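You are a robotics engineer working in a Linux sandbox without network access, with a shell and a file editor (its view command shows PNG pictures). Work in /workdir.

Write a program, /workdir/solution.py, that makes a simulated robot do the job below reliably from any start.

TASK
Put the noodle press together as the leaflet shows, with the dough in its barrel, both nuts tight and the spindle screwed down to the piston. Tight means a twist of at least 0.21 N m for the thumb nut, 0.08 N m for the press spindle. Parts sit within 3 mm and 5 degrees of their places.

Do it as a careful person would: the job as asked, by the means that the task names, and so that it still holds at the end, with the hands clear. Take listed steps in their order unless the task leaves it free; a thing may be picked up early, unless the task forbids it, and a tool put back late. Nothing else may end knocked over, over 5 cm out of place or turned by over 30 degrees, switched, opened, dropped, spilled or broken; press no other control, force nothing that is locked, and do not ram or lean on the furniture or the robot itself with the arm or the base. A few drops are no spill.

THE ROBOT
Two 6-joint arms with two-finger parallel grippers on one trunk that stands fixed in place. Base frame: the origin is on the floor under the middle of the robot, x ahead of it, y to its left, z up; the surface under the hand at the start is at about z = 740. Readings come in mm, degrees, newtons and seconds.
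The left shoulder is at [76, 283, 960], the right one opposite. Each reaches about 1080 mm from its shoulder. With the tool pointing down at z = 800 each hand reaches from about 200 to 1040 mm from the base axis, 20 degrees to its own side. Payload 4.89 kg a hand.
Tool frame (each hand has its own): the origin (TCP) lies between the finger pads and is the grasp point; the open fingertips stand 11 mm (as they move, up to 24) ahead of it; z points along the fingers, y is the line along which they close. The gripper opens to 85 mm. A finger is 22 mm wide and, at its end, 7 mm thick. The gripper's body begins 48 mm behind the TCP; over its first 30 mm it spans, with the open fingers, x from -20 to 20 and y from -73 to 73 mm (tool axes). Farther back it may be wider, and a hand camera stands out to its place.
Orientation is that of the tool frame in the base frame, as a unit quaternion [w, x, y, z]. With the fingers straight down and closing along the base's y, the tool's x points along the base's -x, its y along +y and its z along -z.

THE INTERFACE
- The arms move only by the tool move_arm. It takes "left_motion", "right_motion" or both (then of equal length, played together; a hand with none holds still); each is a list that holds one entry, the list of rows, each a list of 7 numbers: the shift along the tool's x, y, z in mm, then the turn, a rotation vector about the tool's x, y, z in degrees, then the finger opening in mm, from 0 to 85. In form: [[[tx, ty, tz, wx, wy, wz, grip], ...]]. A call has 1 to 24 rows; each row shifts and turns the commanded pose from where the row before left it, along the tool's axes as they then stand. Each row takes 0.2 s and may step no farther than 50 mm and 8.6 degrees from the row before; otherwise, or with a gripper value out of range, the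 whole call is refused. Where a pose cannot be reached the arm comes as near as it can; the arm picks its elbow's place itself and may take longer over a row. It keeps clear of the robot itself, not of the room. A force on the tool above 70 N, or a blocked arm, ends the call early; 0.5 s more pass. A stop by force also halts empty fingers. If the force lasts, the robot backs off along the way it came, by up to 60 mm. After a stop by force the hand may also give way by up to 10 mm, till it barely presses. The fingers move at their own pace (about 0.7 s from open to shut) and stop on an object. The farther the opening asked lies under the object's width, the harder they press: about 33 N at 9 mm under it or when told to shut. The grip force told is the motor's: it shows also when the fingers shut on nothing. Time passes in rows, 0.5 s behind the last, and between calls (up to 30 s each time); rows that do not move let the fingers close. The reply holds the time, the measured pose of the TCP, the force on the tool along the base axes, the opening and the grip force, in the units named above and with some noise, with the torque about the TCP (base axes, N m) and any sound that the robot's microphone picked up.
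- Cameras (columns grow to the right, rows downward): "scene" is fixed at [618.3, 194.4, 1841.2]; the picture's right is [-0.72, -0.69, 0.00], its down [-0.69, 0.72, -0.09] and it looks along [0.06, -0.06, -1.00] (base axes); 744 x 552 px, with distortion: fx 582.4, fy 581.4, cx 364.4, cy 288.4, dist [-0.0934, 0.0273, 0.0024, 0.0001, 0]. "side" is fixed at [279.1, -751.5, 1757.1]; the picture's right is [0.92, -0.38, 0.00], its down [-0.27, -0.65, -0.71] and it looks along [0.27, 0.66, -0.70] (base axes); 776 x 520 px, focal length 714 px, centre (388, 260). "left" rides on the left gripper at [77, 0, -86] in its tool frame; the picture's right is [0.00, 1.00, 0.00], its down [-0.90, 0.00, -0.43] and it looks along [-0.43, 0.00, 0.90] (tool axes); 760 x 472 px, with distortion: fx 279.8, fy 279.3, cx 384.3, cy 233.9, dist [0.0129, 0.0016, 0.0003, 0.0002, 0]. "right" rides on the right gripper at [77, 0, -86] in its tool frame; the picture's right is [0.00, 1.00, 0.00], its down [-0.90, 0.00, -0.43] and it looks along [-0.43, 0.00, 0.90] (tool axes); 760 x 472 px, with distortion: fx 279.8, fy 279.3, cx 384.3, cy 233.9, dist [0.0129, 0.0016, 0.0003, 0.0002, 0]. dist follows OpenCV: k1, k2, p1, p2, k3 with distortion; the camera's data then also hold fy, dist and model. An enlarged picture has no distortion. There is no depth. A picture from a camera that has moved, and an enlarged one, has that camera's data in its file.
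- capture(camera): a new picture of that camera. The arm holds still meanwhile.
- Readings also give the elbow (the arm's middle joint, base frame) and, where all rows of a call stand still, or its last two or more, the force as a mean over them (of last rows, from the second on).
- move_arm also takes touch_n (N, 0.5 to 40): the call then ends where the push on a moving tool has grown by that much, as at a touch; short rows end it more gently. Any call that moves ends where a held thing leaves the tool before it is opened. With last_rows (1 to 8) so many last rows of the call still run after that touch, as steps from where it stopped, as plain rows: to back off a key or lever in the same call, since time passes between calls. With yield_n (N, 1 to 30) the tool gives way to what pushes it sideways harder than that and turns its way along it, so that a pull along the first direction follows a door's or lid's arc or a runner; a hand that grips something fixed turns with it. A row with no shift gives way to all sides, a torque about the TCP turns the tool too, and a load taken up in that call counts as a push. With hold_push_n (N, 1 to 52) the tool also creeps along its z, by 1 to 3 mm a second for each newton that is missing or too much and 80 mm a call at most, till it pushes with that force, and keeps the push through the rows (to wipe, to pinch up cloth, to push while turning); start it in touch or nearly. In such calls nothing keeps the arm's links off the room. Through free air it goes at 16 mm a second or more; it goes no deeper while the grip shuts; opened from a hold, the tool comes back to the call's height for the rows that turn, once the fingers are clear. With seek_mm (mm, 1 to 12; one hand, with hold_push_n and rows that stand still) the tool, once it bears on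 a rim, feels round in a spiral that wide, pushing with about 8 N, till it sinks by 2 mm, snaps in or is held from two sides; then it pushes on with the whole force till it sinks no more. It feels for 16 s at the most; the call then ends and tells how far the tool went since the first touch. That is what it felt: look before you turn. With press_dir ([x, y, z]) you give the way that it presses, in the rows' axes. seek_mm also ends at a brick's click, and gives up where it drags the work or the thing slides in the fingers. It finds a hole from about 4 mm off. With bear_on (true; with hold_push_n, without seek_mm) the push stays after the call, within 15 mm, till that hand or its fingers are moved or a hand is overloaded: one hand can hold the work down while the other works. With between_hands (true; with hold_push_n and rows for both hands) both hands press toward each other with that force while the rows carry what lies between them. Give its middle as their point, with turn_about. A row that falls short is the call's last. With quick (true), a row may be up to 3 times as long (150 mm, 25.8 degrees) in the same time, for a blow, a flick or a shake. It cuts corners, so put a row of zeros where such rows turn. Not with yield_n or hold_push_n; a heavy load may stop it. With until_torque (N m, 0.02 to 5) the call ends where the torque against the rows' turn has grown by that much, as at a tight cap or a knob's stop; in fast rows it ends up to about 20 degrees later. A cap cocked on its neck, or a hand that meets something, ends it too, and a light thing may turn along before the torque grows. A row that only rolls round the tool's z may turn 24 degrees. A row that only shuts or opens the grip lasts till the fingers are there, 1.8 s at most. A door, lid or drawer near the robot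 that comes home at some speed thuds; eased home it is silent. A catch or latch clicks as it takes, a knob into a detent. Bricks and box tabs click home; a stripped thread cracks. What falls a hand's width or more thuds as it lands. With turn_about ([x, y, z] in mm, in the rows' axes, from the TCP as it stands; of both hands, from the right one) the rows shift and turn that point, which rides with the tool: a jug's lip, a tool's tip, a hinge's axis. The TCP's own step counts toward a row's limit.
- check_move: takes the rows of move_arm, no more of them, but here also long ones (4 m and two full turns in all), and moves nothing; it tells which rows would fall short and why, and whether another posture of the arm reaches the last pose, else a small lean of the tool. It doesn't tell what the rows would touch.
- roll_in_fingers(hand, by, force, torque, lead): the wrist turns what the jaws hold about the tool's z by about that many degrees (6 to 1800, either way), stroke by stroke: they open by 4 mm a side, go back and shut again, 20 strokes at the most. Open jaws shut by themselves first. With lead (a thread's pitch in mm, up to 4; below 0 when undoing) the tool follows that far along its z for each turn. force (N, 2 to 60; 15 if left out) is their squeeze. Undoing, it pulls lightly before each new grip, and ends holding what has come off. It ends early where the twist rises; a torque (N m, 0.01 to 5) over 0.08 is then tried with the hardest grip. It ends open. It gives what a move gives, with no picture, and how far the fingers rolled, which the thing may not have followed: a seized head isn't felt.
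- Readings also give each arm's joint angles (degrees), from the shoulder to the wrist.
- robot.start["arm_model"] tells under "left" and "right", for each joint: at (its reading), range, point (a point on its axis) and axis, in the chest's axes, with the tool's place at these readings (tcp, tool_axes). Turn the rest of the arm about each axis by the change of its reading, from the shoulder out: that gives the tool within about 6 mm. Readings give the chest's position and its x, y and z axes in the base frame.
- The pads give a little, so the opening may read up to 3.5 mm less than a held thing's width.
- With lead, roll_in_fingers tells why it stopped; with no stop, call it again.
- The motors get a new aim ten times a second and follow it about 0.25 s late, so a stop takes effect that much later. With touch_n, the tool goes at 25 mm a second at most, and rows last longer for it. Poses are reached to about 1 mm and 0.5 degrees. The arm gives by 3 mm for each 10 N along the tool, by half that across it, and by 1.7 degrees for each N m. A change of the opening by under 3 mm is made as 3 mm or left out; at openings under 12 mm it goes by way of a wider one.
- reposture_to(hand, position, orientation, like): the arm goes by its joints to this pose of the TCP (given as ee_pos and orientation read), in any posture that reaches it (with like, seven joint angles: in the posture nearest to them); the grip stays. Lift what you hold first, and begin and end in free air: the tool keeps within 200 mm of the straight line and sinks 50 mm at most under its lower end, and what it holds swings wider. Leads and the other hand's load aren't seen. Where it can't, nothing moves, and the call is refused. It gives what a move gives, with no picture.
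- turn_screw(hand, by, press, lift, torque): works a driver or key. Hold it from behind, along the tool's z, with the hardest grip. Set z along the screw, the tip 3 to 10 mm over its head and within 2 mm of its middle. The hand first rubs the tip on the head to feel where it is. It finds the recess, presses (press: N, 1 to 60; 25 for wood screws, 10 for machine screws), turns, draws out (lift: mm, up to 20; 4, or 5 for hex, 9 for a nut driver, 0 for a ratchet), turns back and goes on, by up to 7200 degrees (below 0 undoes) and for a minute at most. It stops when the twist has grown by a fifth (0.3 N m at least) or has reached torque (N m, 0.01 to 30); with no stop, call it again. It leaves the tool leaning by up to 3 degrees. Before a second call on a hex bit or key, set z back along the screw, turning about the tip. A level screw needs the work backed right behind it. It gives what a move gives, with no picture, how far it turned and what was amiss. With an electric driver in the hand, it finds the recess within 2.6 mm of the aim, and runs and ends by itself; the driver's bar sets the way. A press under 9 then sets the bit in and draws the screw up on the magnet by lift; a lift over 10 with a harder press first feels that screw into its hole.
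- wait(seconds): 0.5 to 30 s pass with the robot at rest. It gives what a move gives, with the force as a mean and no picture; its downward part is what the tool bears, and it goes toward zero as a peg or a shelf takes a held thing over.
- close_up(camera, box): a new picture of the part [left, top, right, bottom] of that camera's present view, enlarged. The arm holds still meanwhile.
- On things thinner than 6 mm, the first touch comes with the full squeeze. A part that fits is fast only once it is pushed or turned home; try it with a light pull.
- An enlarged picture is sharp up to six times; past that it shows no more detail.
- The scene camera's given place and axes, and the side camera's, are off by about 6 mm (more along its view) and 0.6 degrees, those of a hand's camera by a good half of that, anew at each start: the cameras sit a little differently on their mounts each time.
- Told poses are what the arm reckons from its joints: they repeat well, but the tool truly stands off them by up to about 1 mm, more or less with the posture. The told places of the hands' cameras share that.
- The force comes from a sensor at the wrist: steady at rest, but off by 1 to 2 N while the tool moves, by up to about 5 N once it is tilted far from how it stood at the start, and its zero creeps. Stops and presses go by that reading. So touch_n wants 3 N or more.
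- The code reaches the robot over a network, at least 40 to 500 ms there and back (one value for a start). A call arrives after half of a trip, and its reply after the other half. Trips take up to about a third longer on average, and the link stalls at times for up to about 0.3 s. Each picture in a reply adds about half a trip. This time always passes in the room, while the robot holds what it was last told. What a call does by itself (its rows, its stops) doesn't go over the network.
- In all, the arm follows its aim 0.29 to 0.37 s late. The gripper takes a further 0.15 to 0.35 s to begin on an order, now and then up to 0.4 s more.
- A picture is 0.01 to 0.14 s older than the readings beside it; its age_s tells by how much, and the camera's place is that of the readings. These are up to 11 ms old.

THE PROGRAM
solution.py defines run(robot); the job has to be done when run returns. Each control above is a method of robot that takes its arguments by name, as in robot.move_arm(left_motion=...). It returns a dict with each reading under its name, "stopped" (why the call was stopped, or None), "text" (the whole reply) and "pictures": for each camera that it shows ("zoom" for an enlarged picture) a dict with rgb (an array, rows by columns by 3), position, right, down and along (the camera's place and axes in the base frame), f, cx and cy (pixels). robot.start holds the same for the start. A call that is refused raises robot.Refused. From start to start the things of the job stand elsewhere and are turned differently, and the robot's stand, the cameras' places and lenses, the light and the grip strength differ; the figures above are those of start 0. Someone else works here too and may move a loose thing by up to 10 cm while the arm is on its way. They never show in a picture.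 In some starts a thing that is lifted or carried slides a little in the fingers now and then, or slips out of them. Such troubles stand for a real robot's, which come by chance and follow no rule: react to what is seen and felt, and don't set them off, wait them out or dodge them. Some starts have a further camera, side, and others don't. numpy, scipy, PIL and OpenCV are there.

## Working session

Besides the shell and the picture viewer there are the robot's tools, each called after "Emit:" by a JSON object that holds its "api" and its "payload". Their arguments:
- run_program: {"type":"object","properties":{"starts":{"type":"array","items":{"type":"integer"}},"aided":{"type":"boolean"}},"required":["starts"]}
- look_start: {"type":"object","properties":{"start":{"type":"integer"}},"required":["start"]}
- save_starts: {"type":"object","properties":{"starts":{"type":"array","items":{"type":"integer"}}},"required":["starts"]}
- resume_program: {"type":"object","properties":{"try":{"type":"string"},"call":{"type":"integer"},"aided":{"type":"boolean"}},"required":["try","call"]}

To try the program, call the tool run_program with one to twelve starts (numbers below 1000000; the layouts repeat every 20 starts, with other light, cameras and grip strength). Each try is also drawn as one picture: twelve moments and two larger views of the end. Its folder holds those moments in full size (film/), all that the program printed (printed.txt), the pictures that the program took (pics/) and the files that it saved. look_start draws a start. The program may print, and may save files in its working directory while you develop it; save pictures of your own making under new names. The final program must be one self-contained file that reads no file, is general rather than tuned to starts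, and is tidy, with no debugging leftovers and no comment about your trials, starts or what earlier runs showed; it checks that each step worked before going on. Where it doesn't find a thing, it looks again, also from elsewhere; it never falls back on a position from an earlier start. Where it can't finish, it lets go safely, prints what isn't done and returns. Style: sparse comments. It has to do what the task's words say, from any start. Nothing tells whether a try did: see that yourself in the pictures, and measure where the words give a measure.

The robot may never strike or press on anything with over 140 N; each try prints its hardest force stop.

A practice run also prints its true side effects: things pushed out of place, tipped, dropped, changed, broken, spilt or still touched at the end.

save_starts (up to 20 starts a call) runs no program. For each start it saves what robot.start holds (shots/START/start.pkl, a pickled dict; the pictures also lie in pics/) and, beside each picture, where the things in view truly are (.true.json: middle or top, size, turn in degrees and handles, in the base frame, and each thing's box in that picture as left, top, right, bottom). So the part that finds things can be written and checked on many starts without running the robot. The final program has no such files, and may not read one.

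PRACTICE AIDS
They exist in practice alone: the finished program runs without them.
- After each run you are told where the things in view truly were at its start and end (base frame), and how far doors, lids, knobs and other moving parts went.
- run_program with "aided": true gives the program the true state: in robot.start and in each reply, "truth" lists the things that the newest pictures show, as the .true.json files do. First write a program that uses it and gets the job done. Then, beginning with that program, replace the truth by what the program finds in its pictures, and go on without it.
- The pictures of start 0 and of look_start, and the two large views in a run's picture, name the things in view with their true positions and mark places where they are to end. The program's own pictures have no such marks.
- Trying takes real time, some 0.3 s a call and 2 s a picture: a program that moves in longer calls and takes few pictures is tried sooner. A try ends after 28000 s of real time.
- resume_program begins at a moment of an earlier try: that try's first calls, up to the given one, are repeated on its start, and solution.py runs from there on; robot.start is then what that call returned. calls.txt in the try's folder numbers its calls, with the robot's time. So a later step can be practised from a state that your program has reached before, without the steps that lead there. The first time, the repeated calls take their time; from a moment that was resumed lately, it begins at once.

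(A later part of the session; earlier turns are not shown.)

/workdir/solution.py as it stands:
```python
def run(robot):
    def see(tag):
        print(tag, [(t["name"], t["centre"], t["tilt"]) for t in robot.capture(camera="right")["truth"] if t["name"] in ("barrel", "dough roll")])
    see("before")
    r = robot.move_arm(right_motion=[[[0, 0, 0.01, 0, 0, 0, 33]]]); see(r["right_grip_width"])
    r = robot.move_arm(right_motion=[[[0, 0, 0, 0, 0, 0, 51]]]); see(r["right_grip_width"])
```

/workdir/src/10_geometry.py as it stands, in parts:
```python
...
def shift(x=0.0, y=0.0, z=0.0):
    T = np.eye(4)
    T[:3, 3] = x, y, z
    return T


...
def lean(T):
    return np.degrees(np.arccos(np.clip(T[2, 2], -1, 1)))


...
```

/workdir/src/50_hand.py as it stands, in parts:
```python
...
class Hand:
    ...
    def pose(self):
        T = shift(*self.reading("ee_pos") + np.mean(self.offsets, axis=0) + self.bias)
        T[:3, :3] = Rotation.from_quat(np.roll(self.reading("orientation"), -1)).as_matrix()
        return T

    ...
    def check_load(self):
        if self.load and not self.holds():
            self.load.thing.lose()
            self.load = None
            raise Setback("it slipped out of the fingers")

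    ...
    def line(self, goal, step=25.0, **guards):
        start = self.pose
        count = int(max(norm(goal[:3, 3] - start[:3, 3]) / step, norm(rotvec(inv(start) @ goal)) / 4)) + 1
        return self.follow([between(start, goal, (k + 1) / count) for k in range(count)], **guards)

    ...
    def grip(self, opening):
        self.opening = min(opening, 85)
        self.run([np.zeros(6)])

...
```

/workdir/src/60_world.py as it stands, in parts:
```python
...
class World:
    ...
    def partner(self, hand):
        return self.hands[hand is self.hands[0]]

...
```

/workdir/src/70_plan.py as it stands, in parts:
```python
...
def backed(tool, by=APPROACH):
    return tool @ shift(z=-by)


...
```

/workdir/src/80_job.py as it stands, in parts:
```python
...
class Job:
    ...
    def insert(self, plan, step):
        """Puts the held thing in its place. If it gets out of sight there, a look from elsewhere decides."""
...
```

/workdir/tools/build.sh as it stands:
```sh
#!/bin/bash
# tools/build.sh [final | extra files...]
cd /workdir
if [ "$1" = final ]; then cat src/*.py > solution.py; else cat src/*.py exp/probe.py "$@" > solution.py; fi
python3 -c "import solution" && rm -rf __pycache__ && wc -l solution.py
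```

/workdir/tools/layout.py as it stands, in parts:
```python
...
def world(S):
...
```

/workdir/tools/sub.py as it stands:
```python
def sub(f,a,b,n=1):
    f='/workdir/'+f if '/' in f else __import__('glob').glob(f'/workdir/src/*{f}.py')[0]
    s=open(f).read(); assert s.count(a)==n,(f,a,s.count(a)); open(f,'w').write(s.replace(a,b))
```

```bash
cd /workdir && cp -r src old/src_ctx6 && cat tools/sub.py && python3 - <<'EOF'
import sys; sys.path.insert(0,'tools')
from sub import sub
sub('parts','''ROUND, (0, 15), 0), Hold(shift(z=3), 73, 5, ROUND, (180,), 3)],''','''ROUND, (0, 15), 0)],''')
sub('hand','''    def twist(self):''','''    def release(self, opening):
        """Opens the fingers. A light clasp is eased first, so that the thing slides out straight."""
        if self.opening:
            self.grip(self.opening + 3)
        self.grip(opening)

    def twist(self):''')
sub('job','''        hand.load = None
        hand.grip(opening)
''','''        hand.load = None
        hand.release(opening)
''')
sub('job','''        if np.hypot(x, y) > 3 or not -3 < z < proud + 2.8 or lean(found.pose) > 4.5:''','''        play = 6 if thing.kind == "dough" else 3
        if np.hypot(x, y) > play or not -3 < z < proud + 2.8 or lean(found.pose) > 4.5:''')
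sub('job','''        for hand in sorted(self.hands, key=lambda hand: -hand.pose[0, 3]):
            if hand.load:
''','''        for hand in self.hands:
            if not hand.load and norm((hand.pose - self.world.partner(hand).pose)[:3, 3]) < PARTING:
                hand.line(backed(hand.pose, PARTING), 15.0)
        for hand in sorted(self.hands, key=lambda hand: -hand.pose[0, 3]):
            hand.check_load()
            if hand.load:
''')
EOF
cat exp/upturn.py exp/endcheck.py exp/probe.py | cut -c1-170
```

```text
def sub(f,a,b,n=1):
    f='/workdir/'+f if '/' in f else __import__('glob').glob(f'/workdir/src/*{f}.py')[0]
    s=open(f).read(); assert s.count(a)==n,(f,a,s.count(a)); open(f,'w').write(s.replace(a,b))


# ---- practice only: turn things upside down before their step
_up = {"dish", "die", "barrel", "piston", "nut", "bar"}
def _upturn(j, step, whim):
    if step.kind not in _up: return
    _up.discard(step.kind); t = j.choose(step); hand = j.nearest(t.middle); saved = HOLDS[t.kind]
    _log("NOTE UPTURN", t.kind)
    try:
        j.inspect(hand, t); j.travel(hand, post(j.world, hand.side))
        HOLDS[t.kind] = [[h for h in saved if 180 in h.tilts][0]._replace(tilts=(180,)), saved[0]]; RESTS[t.kind] = [UPTURNED]
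        plans = list(itertools.islice(Planner(j.world, t, j.hands).hand_overs(), 25))
        if not plans: return _log("NOTE no upturn")
        p = min(plans, key=lambda p: p.cost)
        j.pick(p, t, LIFT); j.hand_over(p, p.sequel, t)
    finally:
        HOLDS[t.kind] = saved; RESTS.pop(t.kind, None)
    t.lose(); raise Setback("upturned on purpose")
_wrap(Job, "advance", _upturn)


# ---- practice only: at which twist do the screwed things move on at the end?
def _endcheck(j, step, whim):
    w = j.world
    if step.kind != 'spindle' or whim: return
    for t in [t for t in w.things if t.step and t.kind in THREADS]:
        hand, hold = j.nearest(t.middle), HOLDS[t.kind][-1]
        def angle():
            w.link.call("capture", camera=w.partner(hand).side); a = list(_S["truth"])
            w.link.call("capture", camera=hand.side); a += list(_S["truth"])
            a = [u for u in a if t.kind in u["name"] and norm((np.array(u["centre"]) - t.middle)[:2]) < 10]
            return [v for k, v in a[0].items() if "turn" in k or "yaw" in k] if a else None
        hand.grip(hold.width + 14)
        j.take_hold(hand, t, raised(w.goal(t.step), 2)); out = [(round(hand.twist(), 2), angle())]
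        hand.grip(0)
        for _ in range(16):
            hand.roll(2, pitch=0); out.append((round(hand.twist(), 2), angle()))
            if out[-1][0] > .45: break
        _log("ENDCHECK", t.kind, *[f"{m}:{a}" for m, a in out])
        hand.grip(hold.width + 14); hand.line(backed(hand.pose), 15.0); j.travel(hand, post(w, hand.side))
_wrap(Job, "advance", _endcheck)


# ---- development probe (not part of the final program)
import pickle as _pk, time as _tm, os as _os, sys as _sys, traceback as _tb
np.set_printoptions(precision=1, suppress=True, linewidth=200)
_S = {"t": 0, "n": 0, "pic": 0, "fit": 0, "truth": {}, "job": None}
def _log(*a):
    with open("log.txt", "a") as f: print(f"[{_S['n']} t{_S['t']:.0f}]", *a, file=f)
def _dump(name, o):
    with open(name, "ab") as f: _pk.dump(o, f)
_call = Link.call
def _c(self, control, **k):
    _S["n"] += 1
    r = _call(self, control, **k)
    _S["t"] = r.get("t", _S["t"])
    if r.get("truth"):
        _S["truth"] = r["truth"]
    if control == "move_arm":
        a = "left" if "left_motion" in k else "right"
        g = {x: v for x, v in k.items() if "motion" not in x}
        fr = [f.name for f in _tb.extract_stack()[:-1] if f.name not in ("<genexpr>", "run", "follow", "g")][-3:]
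        _log("   mv", a[0], ">".join(fr), len(k[a + "_motion"][0]), g or "", r[a + "_ee_pos"], "F", r[a + "_wrist_force"], "Mz", r[a + "_moment"][2], "w", r[a + "_grip_wi
        odd = [l for l in r["text"].split("\n") if not l.startswith(("left_", "right_", "chest", "t:", "stopped in", "left joints allow", "right joints allow")) and l.str
        if odd: _log("   txt", " | ".join(odd)[:300])
    return r
Link.call = _c
def _pid(p):
    if not hasattr(p, "id"):
        p.id = _S["pic"] = _S["pic"] + 1
        _dump("pictures.pkl", (p.id, cv2.imencode(".jpg", p.rgb[..., ::-1], [cv2.IMWRITE_JPEG_QUALITY, 97, cv2.IMWRITE_JPEG_SAMPLING_FACTOR, cv2.IMWRITE_JPEG_SAMPLING_FAC
    return dict(id=p.id, pose=p.pose, lens=p.lens, gripper=p.gripper, tone=p.table_tone)
_NAMES = {"bar": "bridge bar", "plate": "cradle plate", "column": "column", "foot": "press foot", "dough": "dough roll"}
def _err(kind, pose):
    m = apply(pose, SHAPES[kind].middle)
    e = [m - t["centre"] for t in _S["truth"] if "centre" in t and (t["name"] == _NAMES[kind] if kind in _NAMES else kind in t["name"])]
    return f"err {min(e, key=norm)}" if e else ""
_fit = fit
def fit(things, pictures, leeway, others=(), axes=np.eye(4), finest=0.25):
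    t0 = _tm.process_time()
    r = _fit(things, pictures, leeway, others, axes, finest)
    names = [f.name for f in _tb.extract_stack()[:-1] if f.name not in ("g", "<listcomp>", "<genexpr>")]
    if "sightings" in names and finest == 1.0: return r
    _S["fit"] += 1
    who = ">".join(names[-2:])
    _dump("fits.pkl", dict(n=_S["fit"], who=who, things=[(t.kind, t.pose) for t in things], pictures=[_pid(p) for p in pictures], leeway=leeway, others=[(t.kind, t.pose) 
    d = r.pose @ inv(things[0].pose)
    _log("  fit" if not (names[-1] == "refit" and finest > .5) and "sightings" not in names else "   rough", _S["fit"], who, things[0].kind, f"{r.score:.2f}/{r.worst:.2f}
    return r
def _wrap(cls, name, before=None, after=None):
    f = getattr(cls, name)
    def g(*a, **k):
        if before: before(*a, **k)
        r = f(*a, **k)
        if after: after(r, *a, **k)
        return r
    setattr(cls, name, g)
def _state(j, tag):
    w = j.world
    _dump("states.pkl", dict(tag=tag, n=_S["n"], things=[(t.kind, t.pose, t.step and tuple(t.step)) for t in w.things], corners=w.corners, spots=None if w.spots is None e
          hands=[dict(side=h.side, pose=h.pose, opening=h.opening, mount=h.mount, load=h.load and (w.things.index(h.load.thing), h.load.grip, h.load.width)) for h in j.ha
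_wrap(Job, "__init__", after=lambda r, j, robot: _S.update(job=j))
_wrap(Job, "advance", lambda j, step, whim: _log("STEP", step.kind, step.along, "try", whim))
_wrap(Job, "pick", lambda j, p, t, rise: _log(" PICK", t.kind, p.hand.side, f"cost {p.cost:.1f} tilt {180 - lean(p.tool):.0f}/{180 - lean(p.goal @ p.grip):.0f} width {p.w
_wrap(Job, "calibrate", after=lambda r, j: _log(" CAL", j.world.foot.pose[:3, 3], heading(j.world.foot.pose[:, 0]).round(2), [((inv(MOUNT) @ h.mount)[:3, 3], rotvec(inv(M
_wrap(World, "overhead", after=lambda r, w: _log(" OVERHEAD", _pid(r)["id"]))
def _sb(self, *a):
    Exception.__init__(self, *a); _log("SETBACK", *a)
    if _S["job"]: _state(_S["job"], a[0])
Setback.__init__ = _sb
def _guard(name):
    f = getattr(Job, name)
    def g(*a, **k):
        try: return f(*a, **k)
        except Setback: raise
        except Exception:
            _log("SETBACK ERROR", _tb.format_exc()[-900:]); raise
    setattr(Job, name, g)
_guard("advance"); _guard("survey")
_wrap(Hand, "squeeze", after=lambda r, h: _log("NOTE squeeze", round(r, 2), "ask", h.opening, "w", h.width))
```

```bash
cd /workdir && diff -r old/src_ctx6 src | cut -c1-150; sed -i 's/_up = {"dish", /_up = {/' exp/upturn.py; tools/build.sh exp/endcheck.py; (OMP_NUM_THREADS=1 nohup python3 tools/fuzz.py plain 100 120 > /tmp/fz_plain.txt 2>&1; OMP_NUM_THREADS=1 nohup python3 tools/fuzz.py moved 120 140 > /tmp/fz_moved.txt 2>&1) > /dev/null 2>&1 &
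```

```text
diff -r old/src_ctx6/20_parts.py src/20_parts.py
60c60
<     "dish": [Hold(shift(0, 42, 22) @ turn(x=-22), 5, 10, ROUND, (0, 15), 0), Hold(shift(z=3), 73, 5, ROUND, (180,), 3)],
---
>     "dish": [Hold(shift(0, 42, 22) @ turn(x=-22), 5, 10, ROUND, (0, 15), 0)],
diff -r old/src_ctx6/50_hand.py src/50_hand.py
126a127,132
>     def release(self, opening):
>         """Opens the fingers. A light clasp is eased first, so that the thing slides out straight."""
>         if self.opening:
>             self.grip(self.opening + 3)
>         self.grip(opening)
> 
diff -r old/src_ctx6/80_job.py src/80_job.py
70a71,73
>         for hand in self.hands:
>             if not hand.load and norm((hand.pose - self.world.partner(hand).pose)[:3, 3]) < PARTING:
>                 hand.line(backed(hand.pose, PARTING), 15.0)
71a75
>             hand.check_load()
238c242
<         hand.grip(opening)
---
>         hand.release(opening)
339c343,344
<         if np.hypot(x, y) > 3 or not -3 < z < proud + 2.8 or lean(found.pose) > 4.5:
---
>         play = 6 if thing.kind == "dough" else 3
>         if np.hypot(x, y) > play or not -3 < z < proud + 2.8 or lean(found.pose) > 4.5:
2002 solution.py
```

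Emit:
{"api": "run_program", "payload": {"starts": [108,114,119,105], "aided": true}}

```text
start 108: the program ran to its end; ended at 1361 s after 770 calls; force stops 0; side effects: none; picture: runs/030_start108/film.png
truly, at the start (base frame, mm): steel dish middle [549.0, 181.0, 755.0], turned 65.0 degrees; column middle [753.0, 494.0, 847.0], turned -87.0 degrees; spacer tube middle [901.0, -121.0, 787.0], turned -113.0 degrees; column middle [756.0, 439.0, 847.0], turned -87.0 degrees; spacer tube middle [863.0, -168.0, 787.0], turned -99.0 degrees; cradle plate middle [566.0, 439.0, 760.0], turned -81.0 degrees; bridge bar middle [815.0, 594.0, 751.0], turned 13.0 degrees; brass die middle [717.0, -79.0, 750.0], turned 32.0 degrees; barrel middle [835.0, 52.0, 771.0], turned -39.0 degrees; dough roll middle [704.0, -186.0, 769.0], turned -68.0 degrees; piston middle [575.0, 61.0, 758.0], turned -51.0 degrees; thumb nut middle [534.0, -207.0, 748.0], turned -103.0 degrees; thumb nut middle [680.0, 3.0, 748.0], turned 85.0 degrees; press spindle middle [877.0, 305.0, 754.0], turned -22.0 degrees; plate rest middle [609.0, 445.0, 748.0], turned -81.0 degrees; saucer middle [704.0, -186.0, 746.0], turned -68.0 degrees
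truly, at the end (base frame, mm): steel dish middle [709.0, 159.0, 769.0], turned 94.0 degrees; column middle [710.0, 94.0, 853.0], turned -92.0 degrees; spacer tube middle [710.0, 94.0, 875.0], turned -51.0 degrees; column middle [710.0, 226.0, 853.0], turned -92.0 degrees; spacer tube middle [710.0, 227.0, 875.0], turned -40.0 degrees; cradle plate middle [710.0, 160.0, 824.0], turned -90.0 degrees; bridge bar middle [710.0, 160.0, 933.0], turned 89.0 degrees; brass die middle [709.0, 159.0, 830.0], turned 60.0 degrees; barrel middle [709.0, 160.0, 863.0], turned -9.0 degrees; dough roll middle [711.0, 160.0, 857.0], turned -8.0 degrees; piston middle [710.0, 160.0, 900.0], turned -6.0 degrees; thumb nut middle [710.0, 94.0, 942.0], turned -56.0 degrees; thumb nut middle [710.0, 226.0, 942.0], turned 110.0 degrees; press spindle middle [710.0, 160.0, 964.0], turned 61.0 degrees
The noodle press is put together.

start 114: the program ran to its end; ended at 2987 s after 1494 calls; force stops 0; side effects: none; picture: runs/030_start114/film.png
truly, at the start (base frame, mm): steel dish middle [440.0, 138.0, 755.0], turned -85.0 degrees; column middle [713.0, 475.0, 847.0], turned -78.0 degrees; spacer tube middle [756.0, -198.0, 787.0], turned -65.0 degrees; column middle [725.0, 421.0, 847.0], turned -78.0 degrees; spacer tube middle [722.0, -250.0, 787.0], turned -100.0 degrees; cradle plate middle [451.0, 330.0, 760.0], turned -99.0 degrees; bridge bar middle [543.0, 316.0, 767.0], turned -99.0 degrees; brass die middle [742.0, 33.0, 750.0], turned -82.0 degrees; barrel middle [651.0, -54.0, 771.0], turned -95.0 degrees; dough roll middle [593.0, -306.0, 769.0], turned -115.0 degrees; piston middle [489.0, -120.0, 758.0], turned -23.0 degrees; thumb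 nut middle [588.0, -37.0, 748.0], turned 176.0 degrees; thumb nut middle [675.0, -192.0, 748.0], turned 149.0 degrees; press spindle middle [764.0, 223.0, 754.0], turned 121.0 degrees; saucer middle [593.0, -306.0, 746.0], turned -115.0 degrees; plate rest middle [494.0, 324.0, 748.0], turned -99.0 degrees
truly, at the end (base frame, mm): steel dish middle [610.0, 110.0, 769.0], turned -54.0 degrees; column middle [610.0, 44.0, 853.0], turned -92.0 degrees; spacer tube middle [610.0, 44.0, 875.0], turned 67.0 degrees; column middle [610.0, 176.0, 853.0], turned -92.0 degrees; spacer tube middle [610.0, 176.0, 875.0], turned -7.0 degrees; cradle plate middle [610.0, 110.0, 824.0], turned -90.0 degrees; bridge bar middle [609.0, 110.0, 933.0], turned -90.0 degrees; brass die middle [610.0, 110.0, 830.0], turned -52.0 degrees; barrel middle [610.0, 110.0, 863.0], turned -108.0 degrees; dough roll middle [611.0, 108.0, 857.0], turned 145.0 degrees; piston middle [610.0, 110.0, 900.0], turned -80.0 degrees; thumb nut middle [610.0, 176.0, 942.0], turned 131.0 degrees; thumb nut middle [610.0, 44.0, 942.0], turned 178.0 degrees; press spindle middle [755.0, 197.0, 754.0], turned -72.0 degrees; plate rest middle [494.0, 324.0, 748.0], turned -99.0 degrees
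tube: the tube is not to be seen in its place
spindle: it slipped out of the fingers
spindle: the piston does not sit right
piston: the fingers cannot get at it
piston: it is nowhere to be seen
piston: it is nowhere to be seen
piston: it is nowhere to be seen
piston: it is nowhere to be seen
piston: it is nowhere to be seen
piston: it is nowhere to be seen
piston: it is nowhere to be seen
piston: it is nowhere to be seen
piston: it is nowhere to be seen
piston: it is nowhere to be seen
piston: it is nowhere to be seen
Not done: piston, spindle

start 119: the program ran to its end; ended at 1599 s after 867 calls; force stops 0; side effects: none; picture: runs/030_start119/film.png
truly, at the start (base frame, mm): steel dish middle [466.0, 3.0, 755.0], turned 139.0 degrees; column middle [692.0, 444.0, 847.0], turned -104.0 degrees; spacer tube middle [777.0, -117.0, 787.0], turned -66.0 degrees; column middle [679.0, 390.0, 847.0], turned -104.0 degrees; spacer tube middle [724.0, -187.0, 787.0], turned -62.0 degrees; cradle plate middle [482.0, 380.0, 760.0], turned -90.0 degrees; bridge bar middle [422.0, 372.0, 751.0], turned -91.0 degrees; brass die middle [495.0, -118.0, 750.0], turned 6.0 degrees; barrel middle [751.0, 161.0, 771.0], turned -132.0 degrees; dough roll middle [471.0, -280.0, 769.0], turned -99.0 degrees; piston middle [641.0, -54.0, 758.0], turned 178.0 degrees; thumb nut middle [405.0, -136.0, 748.0], turned 133.0 degrees; thumb nut middle [576.0, -54.0, 748.0], turned 19.0 degrees; press spindle middle [463.0, 214.0, 754.0], turned 76.0 degrees; column holder middle [675.0, 376.0, 759.0], turned -104.0 degrees; plate rest middle [525.0, 380.0, 748.0], turned -90.0 degrees
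truly, at the end (base frame, mm): steel dish middle [609.0, 110.0, 769.0], turned 168.0 degrees; column middle [610.0, 44.0, 853.0], turned -92.0 degrees; spacer tube middle [609.0, 44.0, 875.0], turned -4.0 degrees; column middle [610.0, 176.0, 853.0], turned -92.0 degrees; spacer tube middle [610.0, 176.0, 875.0], turned 13.0 degrees; cradle plate middle [611.0, 110.0, 824.0], turned -90.0 degrees; bridge bar middle [610.0, 110.0, 933.0], turned -90.0 degrees; brass die middle [611.0, 110.0, 830.0], turned -40.0 degrees; barrel middle [611.0, 110.0, 863.0], turned -105.0 degrees; dough roll middle [611.0, 112.0, 857.0], turned -15.0 degrees; piston middle [611.0, 110.0, 900.0], turned 135.0 degrees; thumb nut middle [610.0, 44.0, 942.0], turned 27.0 degrees; thumb nut middle [610.0, 176.0, 942.0], turned 44.0 degrees; press spindle middle [610.0, 110.0, 964.0], turned 88.0 degrees; saucer middle [471.0, -280.0, 746.0], turned -99.0 degrees; plate rest middle [524.0, 380.0, 748.0], turned -90.0 degrees
dough: the dough is not to be seen in its place
The noodle press is put together.

start 105: the program ran to its end; ended at 1423 s after 824 calls; force stops 0; side effects: none; picture: runs/030_start105/film.png
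truly, at the start (base frame, mm): steel dish middle [412.0, 69.0, 755.0], turned -6.0 degrees; column middle [602.0, 472.0, 847.0], turned -87.0 degrees; spacer tube middle [694.0, -190.0, 787.0], turned -72.0 degrees; column middle [605.0, 417.0, 847.0], turned -87.0 degrees; spacer tube middle [761.0, -257.0, 787.0], turned -70.0 degrees; cradle plate middle [410.0, 341.0, 760.0], turned -75.0 degrees; bridge bar middle [500.0, 365.0, 767.0], turned -75.0 degrees; brass die middle [381.0, -76.0, 750.0], turned -66.0 degrees; barrel middle [666.0, -134.0, 771.0], turned -95.0 degrees; dough roll middle [492.0, -235.0, 769.0], turned -94.0 degrees; piston middle [398.0, -200.0, 758.0], turned -89.0 degrees; thumb nut middle [578.0, -30.0, 748.0], turned -104.0 degrees; thumb nut middle [775.0, -154.0, 748.0], turned 47.0 degrees; press spindle middle [681.0, 174.0, 754.0], turned 145.0 degrees; column holder middle [605.0, 402.0, 759.0], turned -87.0 degrees; plate rest middle [452.0, 352.0, 748.0], turned -75.0 degrees
truly, at the end (base frame, mm): steel dish middle [560.0, 110.0, 769.0], turned 22.0 degrees; column middle [560.0, 44.0, 853.0], turned -92.0 degrees; spacer tube middle [560.0, 44.0, 875.0], turned -12.0 degrees; column middle [560.0, 176.0, 853.0], turned -92.0 degrees; spacer tube middle [561.0, 176.0, 875.0], turned -161.0 degrees; cradle plate middle [560.0, 110.0, 824.0], turned -90.0 degrees; bridge bar middle [560.0, 110.0, 933.0], turned -90.0 degrees; brass die middle [560.0, 110.0, 830.0], turned -113.0 degrees; barrel middle [560.0, 111.0, 863.0], turned -106.0 degrees; dough roll middle [561.0, 110.0, 857.0], turned -14.0 degrees; piston middle [560.0, 110.0, 900.0], turned -148.0 degrees; thumb nut middle [560.0, 176.0, 942.0], turned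 -116.0 degrees; thumb nut middle [560.0, 44.0, 942.0], turned 95.0 degrees; press spindle middle [560.0, 110.0, 964.0], turned 179.0 degrees; plate rest middle [452.0, 352.0, 748.0], turned -75.0 degrees; saucer middle [492.0, -235.0, 746.0], turned -94.0 degrees
The noodle press is put together.
```

```bash
cd /workdir; cat /tmp/fz_plain.txt /tmp/fz_moved.txt | cut -c1-150 | tail -44; grep -h ENDCHECK runs/030_start*/log.txt | cut -c1-330; grep -n "SETBACK" runs/030_start11[49]/log.txt | cut -c1-140 | head -8; cat tools/L.sh
```

```text
plain 102 38s
plain 103 36s
plain 104 37s
plain 105 37s
plain 106 37s
plain 107 38s
plain 108 37s
plain 109 34s
plain 110 35s
plain 111 32s
plain 112 36s
plain 113 33s
plain 114 33s
plain 115 35s
plain 116 34s
plain 117 39s
plain 118 36s
plain 119 37s
moved 120 42s 
   FAIL 10 bar(0)  {'the fingers cannot get at it study'} 8s
moved 121 34s
moved 122 41s 
   ok 10 bar(0) DRAG0 l7t0/0w32  5s
moved 123 35s
moved 124 38s
moved 125 36s
moved 126 35s
moved 127 35s
moved 128 35s
moved 129 75s 
   ok 4 die(0) r7t15/15w54>R0 r6t0/0w54  15s 
   ok 13 spindle(90) l12t20/20w14>R90 r6t20/70w14  3s
moved 130 39s 
   ok 13 spindle(90) l14t35/35w14>R90 r6t20/70w14  4s
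moved 131 35s
moved 132 36s
moved 133 41s 
   ok 13 spindle(90) l10t20/20w14>R90 r5t20/70w14  3s
moved 134 37s
moved 135 37s
moved 136 35s
moved 137 36s
moved 138 38s
moved 139 49s
[614 t1096] ENDCHECK nut 0.01:[98.0] 0.37:[98.0] 0.24:[98.0] 0.23:[97.0] 0.26:[97.0] 0.24:[96.0] 0.17:[96.0] 0.16:[96.0] 0.21:[96.0] 0.19:[96.0] 0.15:[95.0] 0.17:[95.0] 0.17:[95.0] 0.06:[95.0] 0.13:[95.0] 0.19:[95.0] 0.24:[95.0]
[690 t1172] ENDCHECK nut 0.0:[-112.0] 0.33:[-113.0] 0.31:[-113.0] 0.31:[-114.0] 0.22:[-114.0] 0.23:[-114.0] 0.24:[-115.0] 0.24:[-115.0] 0.15:[-115.0] 0.2:[-115.0] 0.15:[-115.0] 0.16:[-116.0] 0.13:[-116.0] 0.14:[-116.0] 0.14:[-116.0] 0.17:[-116.0] 0.25:[-116.0]
[583 t1070] ENDCHECK nut 0.03:[-48.0] 0.3:[-50.0] 0.39:[-52.0] 0.32:[-53.0] 0.43:[-55.0] 0.46:[-56.0]
[660 t1142] ENDCHECK nut 0.02:[118.0] 0.36:[117.0] 0.26:[116.0] 0.35:[116.0] 0.27:[115.0] 0.34:[115.0] 0.21:[114.0] 0.21:[114.0] 0.25:[114.0] 0.21:[113.0] 0.14:[113.0] 0.22:[113.0] 0.17:[113.0] 0.32:[112.0] 0.36:[112.0] 0.41:[111.0] 0.39:[110.0]
[713 t1170] ENDCHECK nut 0.04:[135.0] 0.32:[134.0] 0.32:[134.0] 0.28:[134.0] 0.3:[133.0] 0.25:[133.0] 0.24:[133.0] 0.27:[133.0] 0.21:[133.0] 0.19:[133.0] 0.1:[133.0] 0.17:[133.0] 0.23:[133.0] 0.28:[132.0] 0.38:[132.0] 0.37:[132.0] 0.36:[131.0]
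[789 t1236] ENDCHECK nut 0.04:[-178.0] 0.39:[-178.0] 0.4:[-179.0] 0.39:[-179.0] 0.29:[-180.0] 0.32:[180.0] 0.29:[179.0] 0.29:[179.0] 0.27:[179.0] 0.24:[179.0] 0.22:[179.0] 0.24:[179.0] 0.21:[179.0] 0.2:[179.0] 0.11:[179.0] 0.19:[179.0] 0.24:[178.0]
[674 t1275] ENDCHECK nut 0.01:[38.0] 0.24:[37.0] 0.37:[35.0] 0.32:[34.0] 0.42:[32.0] 0.42:[31.0] 0.38:[29.0] 0.4:[28.0] 0.5:[27.0]
[751 t1361] ENDCHECK nut 0.02:[53.0] 0.32:[52.0] 0.31:[49.0] 0.25:[48.0] 0.35:[47.0] 0.27:[46.0] 0.39:[46.0] 0.3:[45.0] 0.32:[45.0] 0.25:[44.0] 0.28:[44.0] 0.24:[44.0] 0.22:[44.0] 0.21:[44.0] 0.16:[44.0] 0.06:[44.0] 0.11:[44.0]
runs/030_start114/log.txt:500:[266 t464] SETBACK it slipped out of the fingers
runs/030_start114/log.txt:510:[271 t472] SETBACK the tube is not to be seen in its place
runs/030_start114/log.txt:1125:[806 t1279] SETBACK it slipped out of the fingers
runs/030_start114/log.txt:1174:[834 t1319] SETBACK the piston does not sit right
runs/030_start114/log.txt:1223:[864 t1364] SETBACK the fingers cannot get at it
runs/030_start114/log.txt:1438:[921 t1516] SETBACK it is nowhere to be seen
runs/030_start114/log.txt:1647:[978 t1670] SETBACK it is nowhere to be seen
runs/030_start114/log.txt:1862:[1035 t1823] SETBACK it is nowhere to be seen
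L () 
{ 
    awk -v a=$2 -v b=$3 '{n=substr($1,2)+0} n>=a&&n<=b' runs/$1/log.txt | grep -v "rough\|stops so far" | cut -c1-${4:-165}
}
```

```bash
cd /workdir && cat src/40_vision.py
```

```text
# ---------------------------------------------------------------- pictures

def smooth(image, sigma):
    if sigma < 4:
        return cv2.GaussianBlur(image, (0, 0), sigma)
    return cv2.pyrUp(smooth(cv2.pyrDown(image), 0.47 * sigma), dstsize=image.shape[1::-1])


def sample(image, uv):
    return cv2.remap(image, uv.astype(np.float32), None, cv2.INTER_LINEAR)


def tones(rgb):
    """Redness, blueness and brightness, all as logarithms."""
    log = np.log(smooth(rgb.astype(np.float32), 1.2) + 6)
    return cv2.transform(log, np.array([[1, -1, 0], [0, -1, 1], [1 / 3, 1 / 3, 1 / 3]]))


def commonest(samples):
    tone = np.median(samples, axis=0)
    for reach in (0.2, 0.1, 0.06):
        miss = norm(samples[:, :2] - tone[:2], axis=1)
        tone = np.median(samples[miss <= max(reach, miss.min())], axis=0)
    return tone


# Redness and blueness against the table with their tolerances, and whether the paint is bright or dark.
PAINT_TONES = {"table": (0, 0, 0.09, 0.09, 0), "red": (1.0, -0.23, 0.45, 0.25, 0), "brass": (0.45, -1.15, 0.3, 0.5, 0),
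               "wood": (0.39, -0.49, 0.1, 0.12, 0), "green": (-0.12, -0.41, 0.15, 0.17, 0),
               "dough": (0.27, -0.39, 0.1, 0.1, 1), "light": (0.19, -0.2, 0.11, 0.11, 1),
               "black": (0.16, -0.15, 0.1, 0.1, -1), "steel": (0.17, -0.17, 0.12, 0.12, 1)}


def likeness(tone, paint):
    red, blue, red_range, blue_range, bright = PAINT_TONES[paint]
    miss = ((tone[..., 0] - red) / red_range) ** 2 + ((tone[..., 1] - blue) / blue_range) ** 2
    return np.clip(1 + 2.2 * bright * (tone[..., 2] - 0.15), 0, 1) / (1 + miss ** 3)


def edge_field(rgb):
    """Thin edges as vectors at twice the angle of their normal, longer for clearer ones."""
    image = np.sqrt(smooth(rgb.astype(np.float32), 1.1) + 6) * 100
    dx, dy = cv2.Sobel(image, -1, 1, 0), cv2.Sobel(image, -1, 0, 1)
    field = np.dstack([(dx * dx - dy * dy).sum(2), 2 * (dx * dy).sum(2)])
    strength = np.hypot(field[..., 0], field[..., 1])
    faint = 10 * np.percentile(strength[strength > 0][::7], 40) + 80 ** 2
    thin = cv2.Canny(dx.astype(np.int16), dy.astype(np.int16), 10, 10, L2gradient=True) > 0
    return field * (thin / (strength + np.float32(faint)))[..., None]


class View:
    """A pinhole camera. One that rides on a hand knows the tool's pose and opening, for the fingers hide things."""

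    def __init__(self, pose, lens, size, gripper=None):
        self.pose, self.lens, self.size, self.gripper = pose, lens, np.array(size), gripper

    def project(self, X):
        local = apply(inv(self.pose), X) @ self.lens.T
        return local[..., :2] / np.maximum(local[..., 2:], 1)

    def scale(self, point):
        return self.lens[0, 0] / max(apply(inv(self.pose), point)[2], 30)

    def shows(self, X, others=()):
        uv, eye = self.project(X), self.pose[:3, 3]
        shown = (uv > 2).all(1) & (uv < self.size - 3).all(1)
        if self.gripper:
            tool, opening = self.gripper
            local, ray = apply(inv(tool), X)[:, None], unit((eye - X) @ tool[:3, :3])[:, None]
            for mirror in ([1, 1, 1], [1, -1, 1]):
                first, last = box_span(*(c[:-1] for c in gripper_boxes(opening)), local * mirror, ray * mirror)
                shown &= (last < first).all(1)
        for other in others:
            back = inv(other.pose)
            shown[shown] = ~other.shape.hides(apply(back, X[shown]), apply(back, eye))
        return shown

    def template(self, things, step, others=()):
        """The edges and the skin of these things that should be in sight."""
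        eye, edges, skins = self.pose[:3, 3], [], []
        for thing in things:
            near, rest = apply(inv(thing.pose), eye), [t for t in (*things, *others) if t is not thing]
            outline, skin = (moved(thing.pose, rows)
                             for rows in (thing.shape.outline(near, step), thing.shape.face(near, 90)))
            # Steel that mirrors the table has no colour of its own.
            ray = unit(eye - skin[:, :3])
            skyward = 2 * (ray * skin[:, 3:6]).sum(1) * skin[:, 5] > ray[:, 2]
            skin = skin[skyward | (skin[:, 6] != PAINTS.index("steel"))]
            edges.append(outline[self.shows(outline[:, :3], rest)])
            skins.append(skin[self.shows(skin[:, :3], rest)])
        return np.vstack(edges).astype(np.float32), np.vstack(skins).astype(np.float32)


class Picture(View):
    def __init__(self, rgb, pose, lens, gripper=None):
        super().__init__(pose, lens, rgb.shape[1::-1], gripper)
        self.rgb, self.tones, self.table_tone = rgb, tones(rgb), None
        self.layers, self.explained, self.backdrop = {}, {}, np.empty((0, 3))

    def layer(self, name, blur=0.0):
        """The edge field or the likeness to a paint, blurred by about so many pixels."""
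        blur = blur and 2 ** (round(2 * np.log2(max(blur, 1.0))) / 2)
        if (name, blur) not in self.layers:
            if not blur:
                image = edge_field(self.rgb) if name == "edges" else likeness(self.tones - self.table_tone, name)
            else:
                image = smooth(self.layer(name), blur)
                if name == "edges":
                    image /= np.maximum(np.hypot(image[..., :1], image[..., 1:]), 0.4 / blur)
            self.layers[name, blur] = image
        return self.layers[name, blur]

    def cover(self, points, radius):
        mask, points = np.zeros(self.rgb.shape[:2], np.uint8), points[self.shows(points)]
        if len(points):
            u, v = self.project(points).round().astype(int).T
            mask[v, u] = 1
            mask = cv2.dilate(mask, np.ones([2 * int(radius * self.scale(points.mean(0))) + 1] * 2))
        return mask

    def discount(self, things):
        """Keeps the paint of known things, and of the backdrop, from counting for another one."""
        self.explained = dict.fromkeys(PAINTS, self.cover(self.backdrop, 9))
        for thing in things:
            mask, paints = self.cover(thing.points, 2.5), {solid.paint for solid in thing.shape.solids}
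            for paint in paints | ({"light", "steel"} if paints & {"light", "steel"} else set()):
                self.explained[paint] = mask | self.explained[paint]

    def rate(self, template, poses, blur):
        """How well edges and paints agree when the template is seen at these poses; blur is in mm."""
        edges, skin = template
        if len(edges) < 8:
            return np.zeros((2, len(poses)))
        blur *= self.lens[0, 0] / max(apply(poses[0], edges[:, :3].mean(0))[2], 30)
        poses = (self.lens @ poses[:, :3]).astype(np.float32)

        def seen(rows):
            X = poses[..., :3] @ rows[:, :3].T + poses[..., 3:]
            return (X[:, :2] / np.maximum(X[:, 2:], 1)).transpose(0, 2, 1)

        uv, along = seen(edges), poses[..., :3] @ edges[:, 3:6].T
        tx, ty = along[:, 0] - uv[..., 0] * along[:, 2], along[:, 1] - uv[..., 1] * along[:, 2]
        field, length = sample(self.layer("edges", blur), uv), np.sqrt(tx * tx + ty * ty + 1e-9)
        outline = ((field[..., 0] * (ty * ty - tx * tx) - field[..., 1] * 2 * tx * ty) / length).sum(1) / length.sum(1)
        colour = outline.copy()
        for index in set(skin[:, 6]):
            paint, uv = PAINTS[int(index)], seen(skin[skin[:, 6] == index])
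            fresh = 1 - 0.9 * sample(self.explained[paint], uv) if paint in self.explained else 1
            colour += (sample(self.layer(paint, blur), uv) * fresh).sum(1)
        return np.array([outline, colour / (len(skin) + 1)])


def developed(reply):
    shot, = reply["pictures"].values()
    lens = np.array([[shot["f"], 0, shot["cx"]], [0, shot.get("fy", shot["f"]), shot["cy"]], [0, 0, 1]])
    rgb = np.asarray(shot["rgb"], np.uint8)
    if shot.get("dist") is not None:
        rgb = cv2.undistort(rgb, lens, np.array(shot["dist"], float))
    pose = shift(*shot["position"])
    pose[:3, :3] = Rotation.from_matrix(np.array([shot["right"], shot["down"], shot["along"]]).T).as_matrix()
    return Picture(rgb, pose, lens)


# ---------------------------------------------------------------- fitting shapes to pictures

def nudges(steps):
    T = np.tile(np.eye(4), (len(steps), 1, 1))
    T[:, :3, :3] = Rotation.from_rotvec(steps[:, 3:], degrees=True).as_matrix()
    T[:, :3, 3] = steps[:, :3]
    return T


def climb(stage, size, coarsest, finest, rounds=4, crowd=160):
    """Maximises by sampling, from coarse to fine. stage(x, blur) gives the function to raise near x."""
    x, scatter = np.zeros(size), np.eye(size)
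    weights = np.log(crowd // 10 + 0.5) - np.log(np.arange(crowd // 10) + 1)
    weights /= weights.sum()
    for blur in np.geomspace(coarsest, finest, int(np.log2(coarsest / finest) + 2)):
        worth = stage(x, blur)
        for _ in range(rounds):
            steps = DICE.standard_normal((crowd, size)) @ np.linalg.cholesky(scatter).T
            best = steps[np.argsort(0.003 * ((x + steps) ** 2).sum(1) - worth(x + steps))[:len(weights)]]
            x = x + weights @ best
            scatter = 0.35 * scatter + 0.65 * (best.T * weights) @ best
    return x


Fit = namedtuple("Fit", "score pose worst")


def fittest(fits):
    return max(fits, key=lambda found: found.score)


def fit(things, pictures, leeway, others=(), axes=np.eye(4), finest=0.25):
    """Moves the things as one to agree with the pictures, and gives the pose of the first.

    leeway tells how far they may be off along and about the axes.
    """
    pivot, leeway, size = at(axes, things[0].middle), np.array(leeway, float), things[0].shape.radius
    free = np.diag(leeway)[leeway > 0]

    def moves(x):
        return pivot @ nudges(x @ free) @ inv(pivot)

    def judge(x, blur):
        move = moves(x[None])[0]
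        ghosts = [Thing(thing.kind, move @ thing.pose) for thing in things]
        templates = [p.template(ghosts, round(max(size / 25, blur, 1)), others) for p in pictures]
        shares = np.array([len(edges) + 1e-6 for edges, _ in templates])
        return shares / shares.sum(), lambda x: np.array(
            [p.rate(t, inv(p.pose) @ moves(x) @ inv(move), blur) for p, t in zip(pictures, templates)])

    def stage(x, blur):
        shares, rate = judge(x, blur)
        return lambda x: np.einsum("p,k,pkn->n", shares, [1, min(blur / 2, 1)], rate(x))

    coarsest = max(leeway[:3].max() / 2, np.radians(leeway[3:].max()) * size * 0.3, 2 * finest)
    x = climb(stage, len(free), coarsest, finest, rounds=len(free))
    shares, rate = judge(x, 0.6)
    scores = np.sqrt(rate(x[None])[..., 0].clip(0).prod(1))
    return Fit(shares @ scores, moves(x[None])[0] @ things[0].pose, scores[shares > 0.4 * shares.max()].min())


def refit(thing, pictures, leeway, others, axes=np.eye(4)):
    rough = fit([thing], pictures, leeway, others, axes, finest=0.6)
    return fit([Thing(thing.kind, rough.pose)], pictures, np.minimum(leeway, 1), others, axes)


def separation(thing, others):
    """The gap to the nearest of the others, below zero where they overlap."""
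    return min((a.shape.distance(apply(inv(a.pose), b.points[::3])).min()
                for other in others if norm(other.middle - thing.middle) < thing.shape.radius + other.shape.radius
                for a, b in ((thing, other), (other, thing))), default=FAR)


def resting(kind, attitude, spot):
    """The pose in that attitude with the middle over the spot and the lowest point at its height."""
    T = at(attitude, 0) @ shift(*-SHAPES[kind].middle)
    return shift(*spot) @ shift(z=-apply(T, SHAPES[kind].points)[:, 2].min()) @ T


def guesses(kind, attitude, picture, spots, step):
    """Batches of poses near the spots with a rough rating for each."""
    shape, scale = SHAPES[kind], picture.scale(np.median(spots, axis=0))
    spots = np.unique(np.c_[np.round(spots[:, :2] / step) * step, spots[:, 2]], axis=0)
    uv = picture.project(spots + Thing(kind, resting(kind, attitude, np.zeros(3))).middle)
    u, v = uv.clip(0, picture.size - 1).astype(int).T
    for paint in {solid.paint for solid in shape.solids}:
        fresh = picture.layer(paint) * (1 - picture.explained[paint])
        uv[cv2.blur(fresh, [int(2 * min(shape.radius, 28) * scale) + 1] * 2)[v, u] > 0.06, 0] = np.nan
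    spots = spots[np.isnan(uv[:, 0])]
    cells = np.unique((spots[:, :2] * 5 * scale / picture.lens[0, 0]).round(), axis=0, return_inverse=True)[1]
    period = SPIN.get(kind, 0) if abs(attitude[2, 2]) > 0.999 else 360
    for cell, yaw in itertools.product(set(cells), spread(0, period, np.degrees(1.6 * step / shape.radius))):
        near = spots[cells == cell]
        ghost = Thing(kind, resting(kind, turn(z=yaw) @ attitude, near.mean(0)))
        moves = nudges(np.c_[near - near.mean(0), 0 * near])
        template = picture.template([ghost], 1.5 * step)
        yield moves @ ghost.pose, picture.rate(template, inv(picture.pose) @ moves, step / 2).clip(0).prod(0)


def sightings(kind, attitudes, picture, spots, others, count=4):
    """The best fits of a kind of thing that rests near one of the spots, on the table or on the others."""
    shape = SHAPES[kind]
    step = round(max(4, min(shape.radius / 11, np.median(shape.high - shape.low) / 3)))
    leeway = np.array([step / 2, step / 2, 0, 0, 0, 5])
    picture.discount(others)
    batches = [batch for attitude in attitudes if len(spots)
               for batch in guesses(kind, attitude, picture, spots, step)]
    fits = []
    if batches:
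        poses, ratings = map(np.concatenate, zip(*batches))
        middles, least = poses[:, :3, :3] @ shape.middle + poses[:, :3, 3], max(0.02, 0.4 * ratings.max())
        axis = poses[:, :3, 2]
        while len(fits) < count and ratings.max() > least:
            k = ratings.argmax()
            ratings[(norm(middles - middles[k], axis=1) < max(15, shape.radius / 3)) & (axis @ axis[k] > 0.8)] = 0
            ghost, rise = Thing(kind, fit([Thing(kind, poses[k])], [picture], leeway, finest=1.0).pose), 0
            while rise < 220 and separation(ghost, others) < -2:
                ghost.place(shift(*2 * unit(picture.pose[:3, 3] - ghost.middle)) @ ghost.pose)
                rise += 2
            found = fit([ghost], [picture], leeway / 2, others, finest=0.6)
            trust = (1 if rise < 22 else 0.85) * picture.shows(ghost.points[::9]).mean()
            fits.append(found._replace(score=found.score * trust))
    picture.explained = {}
    return sorted(fits, key=lambda found: -found.score)
```

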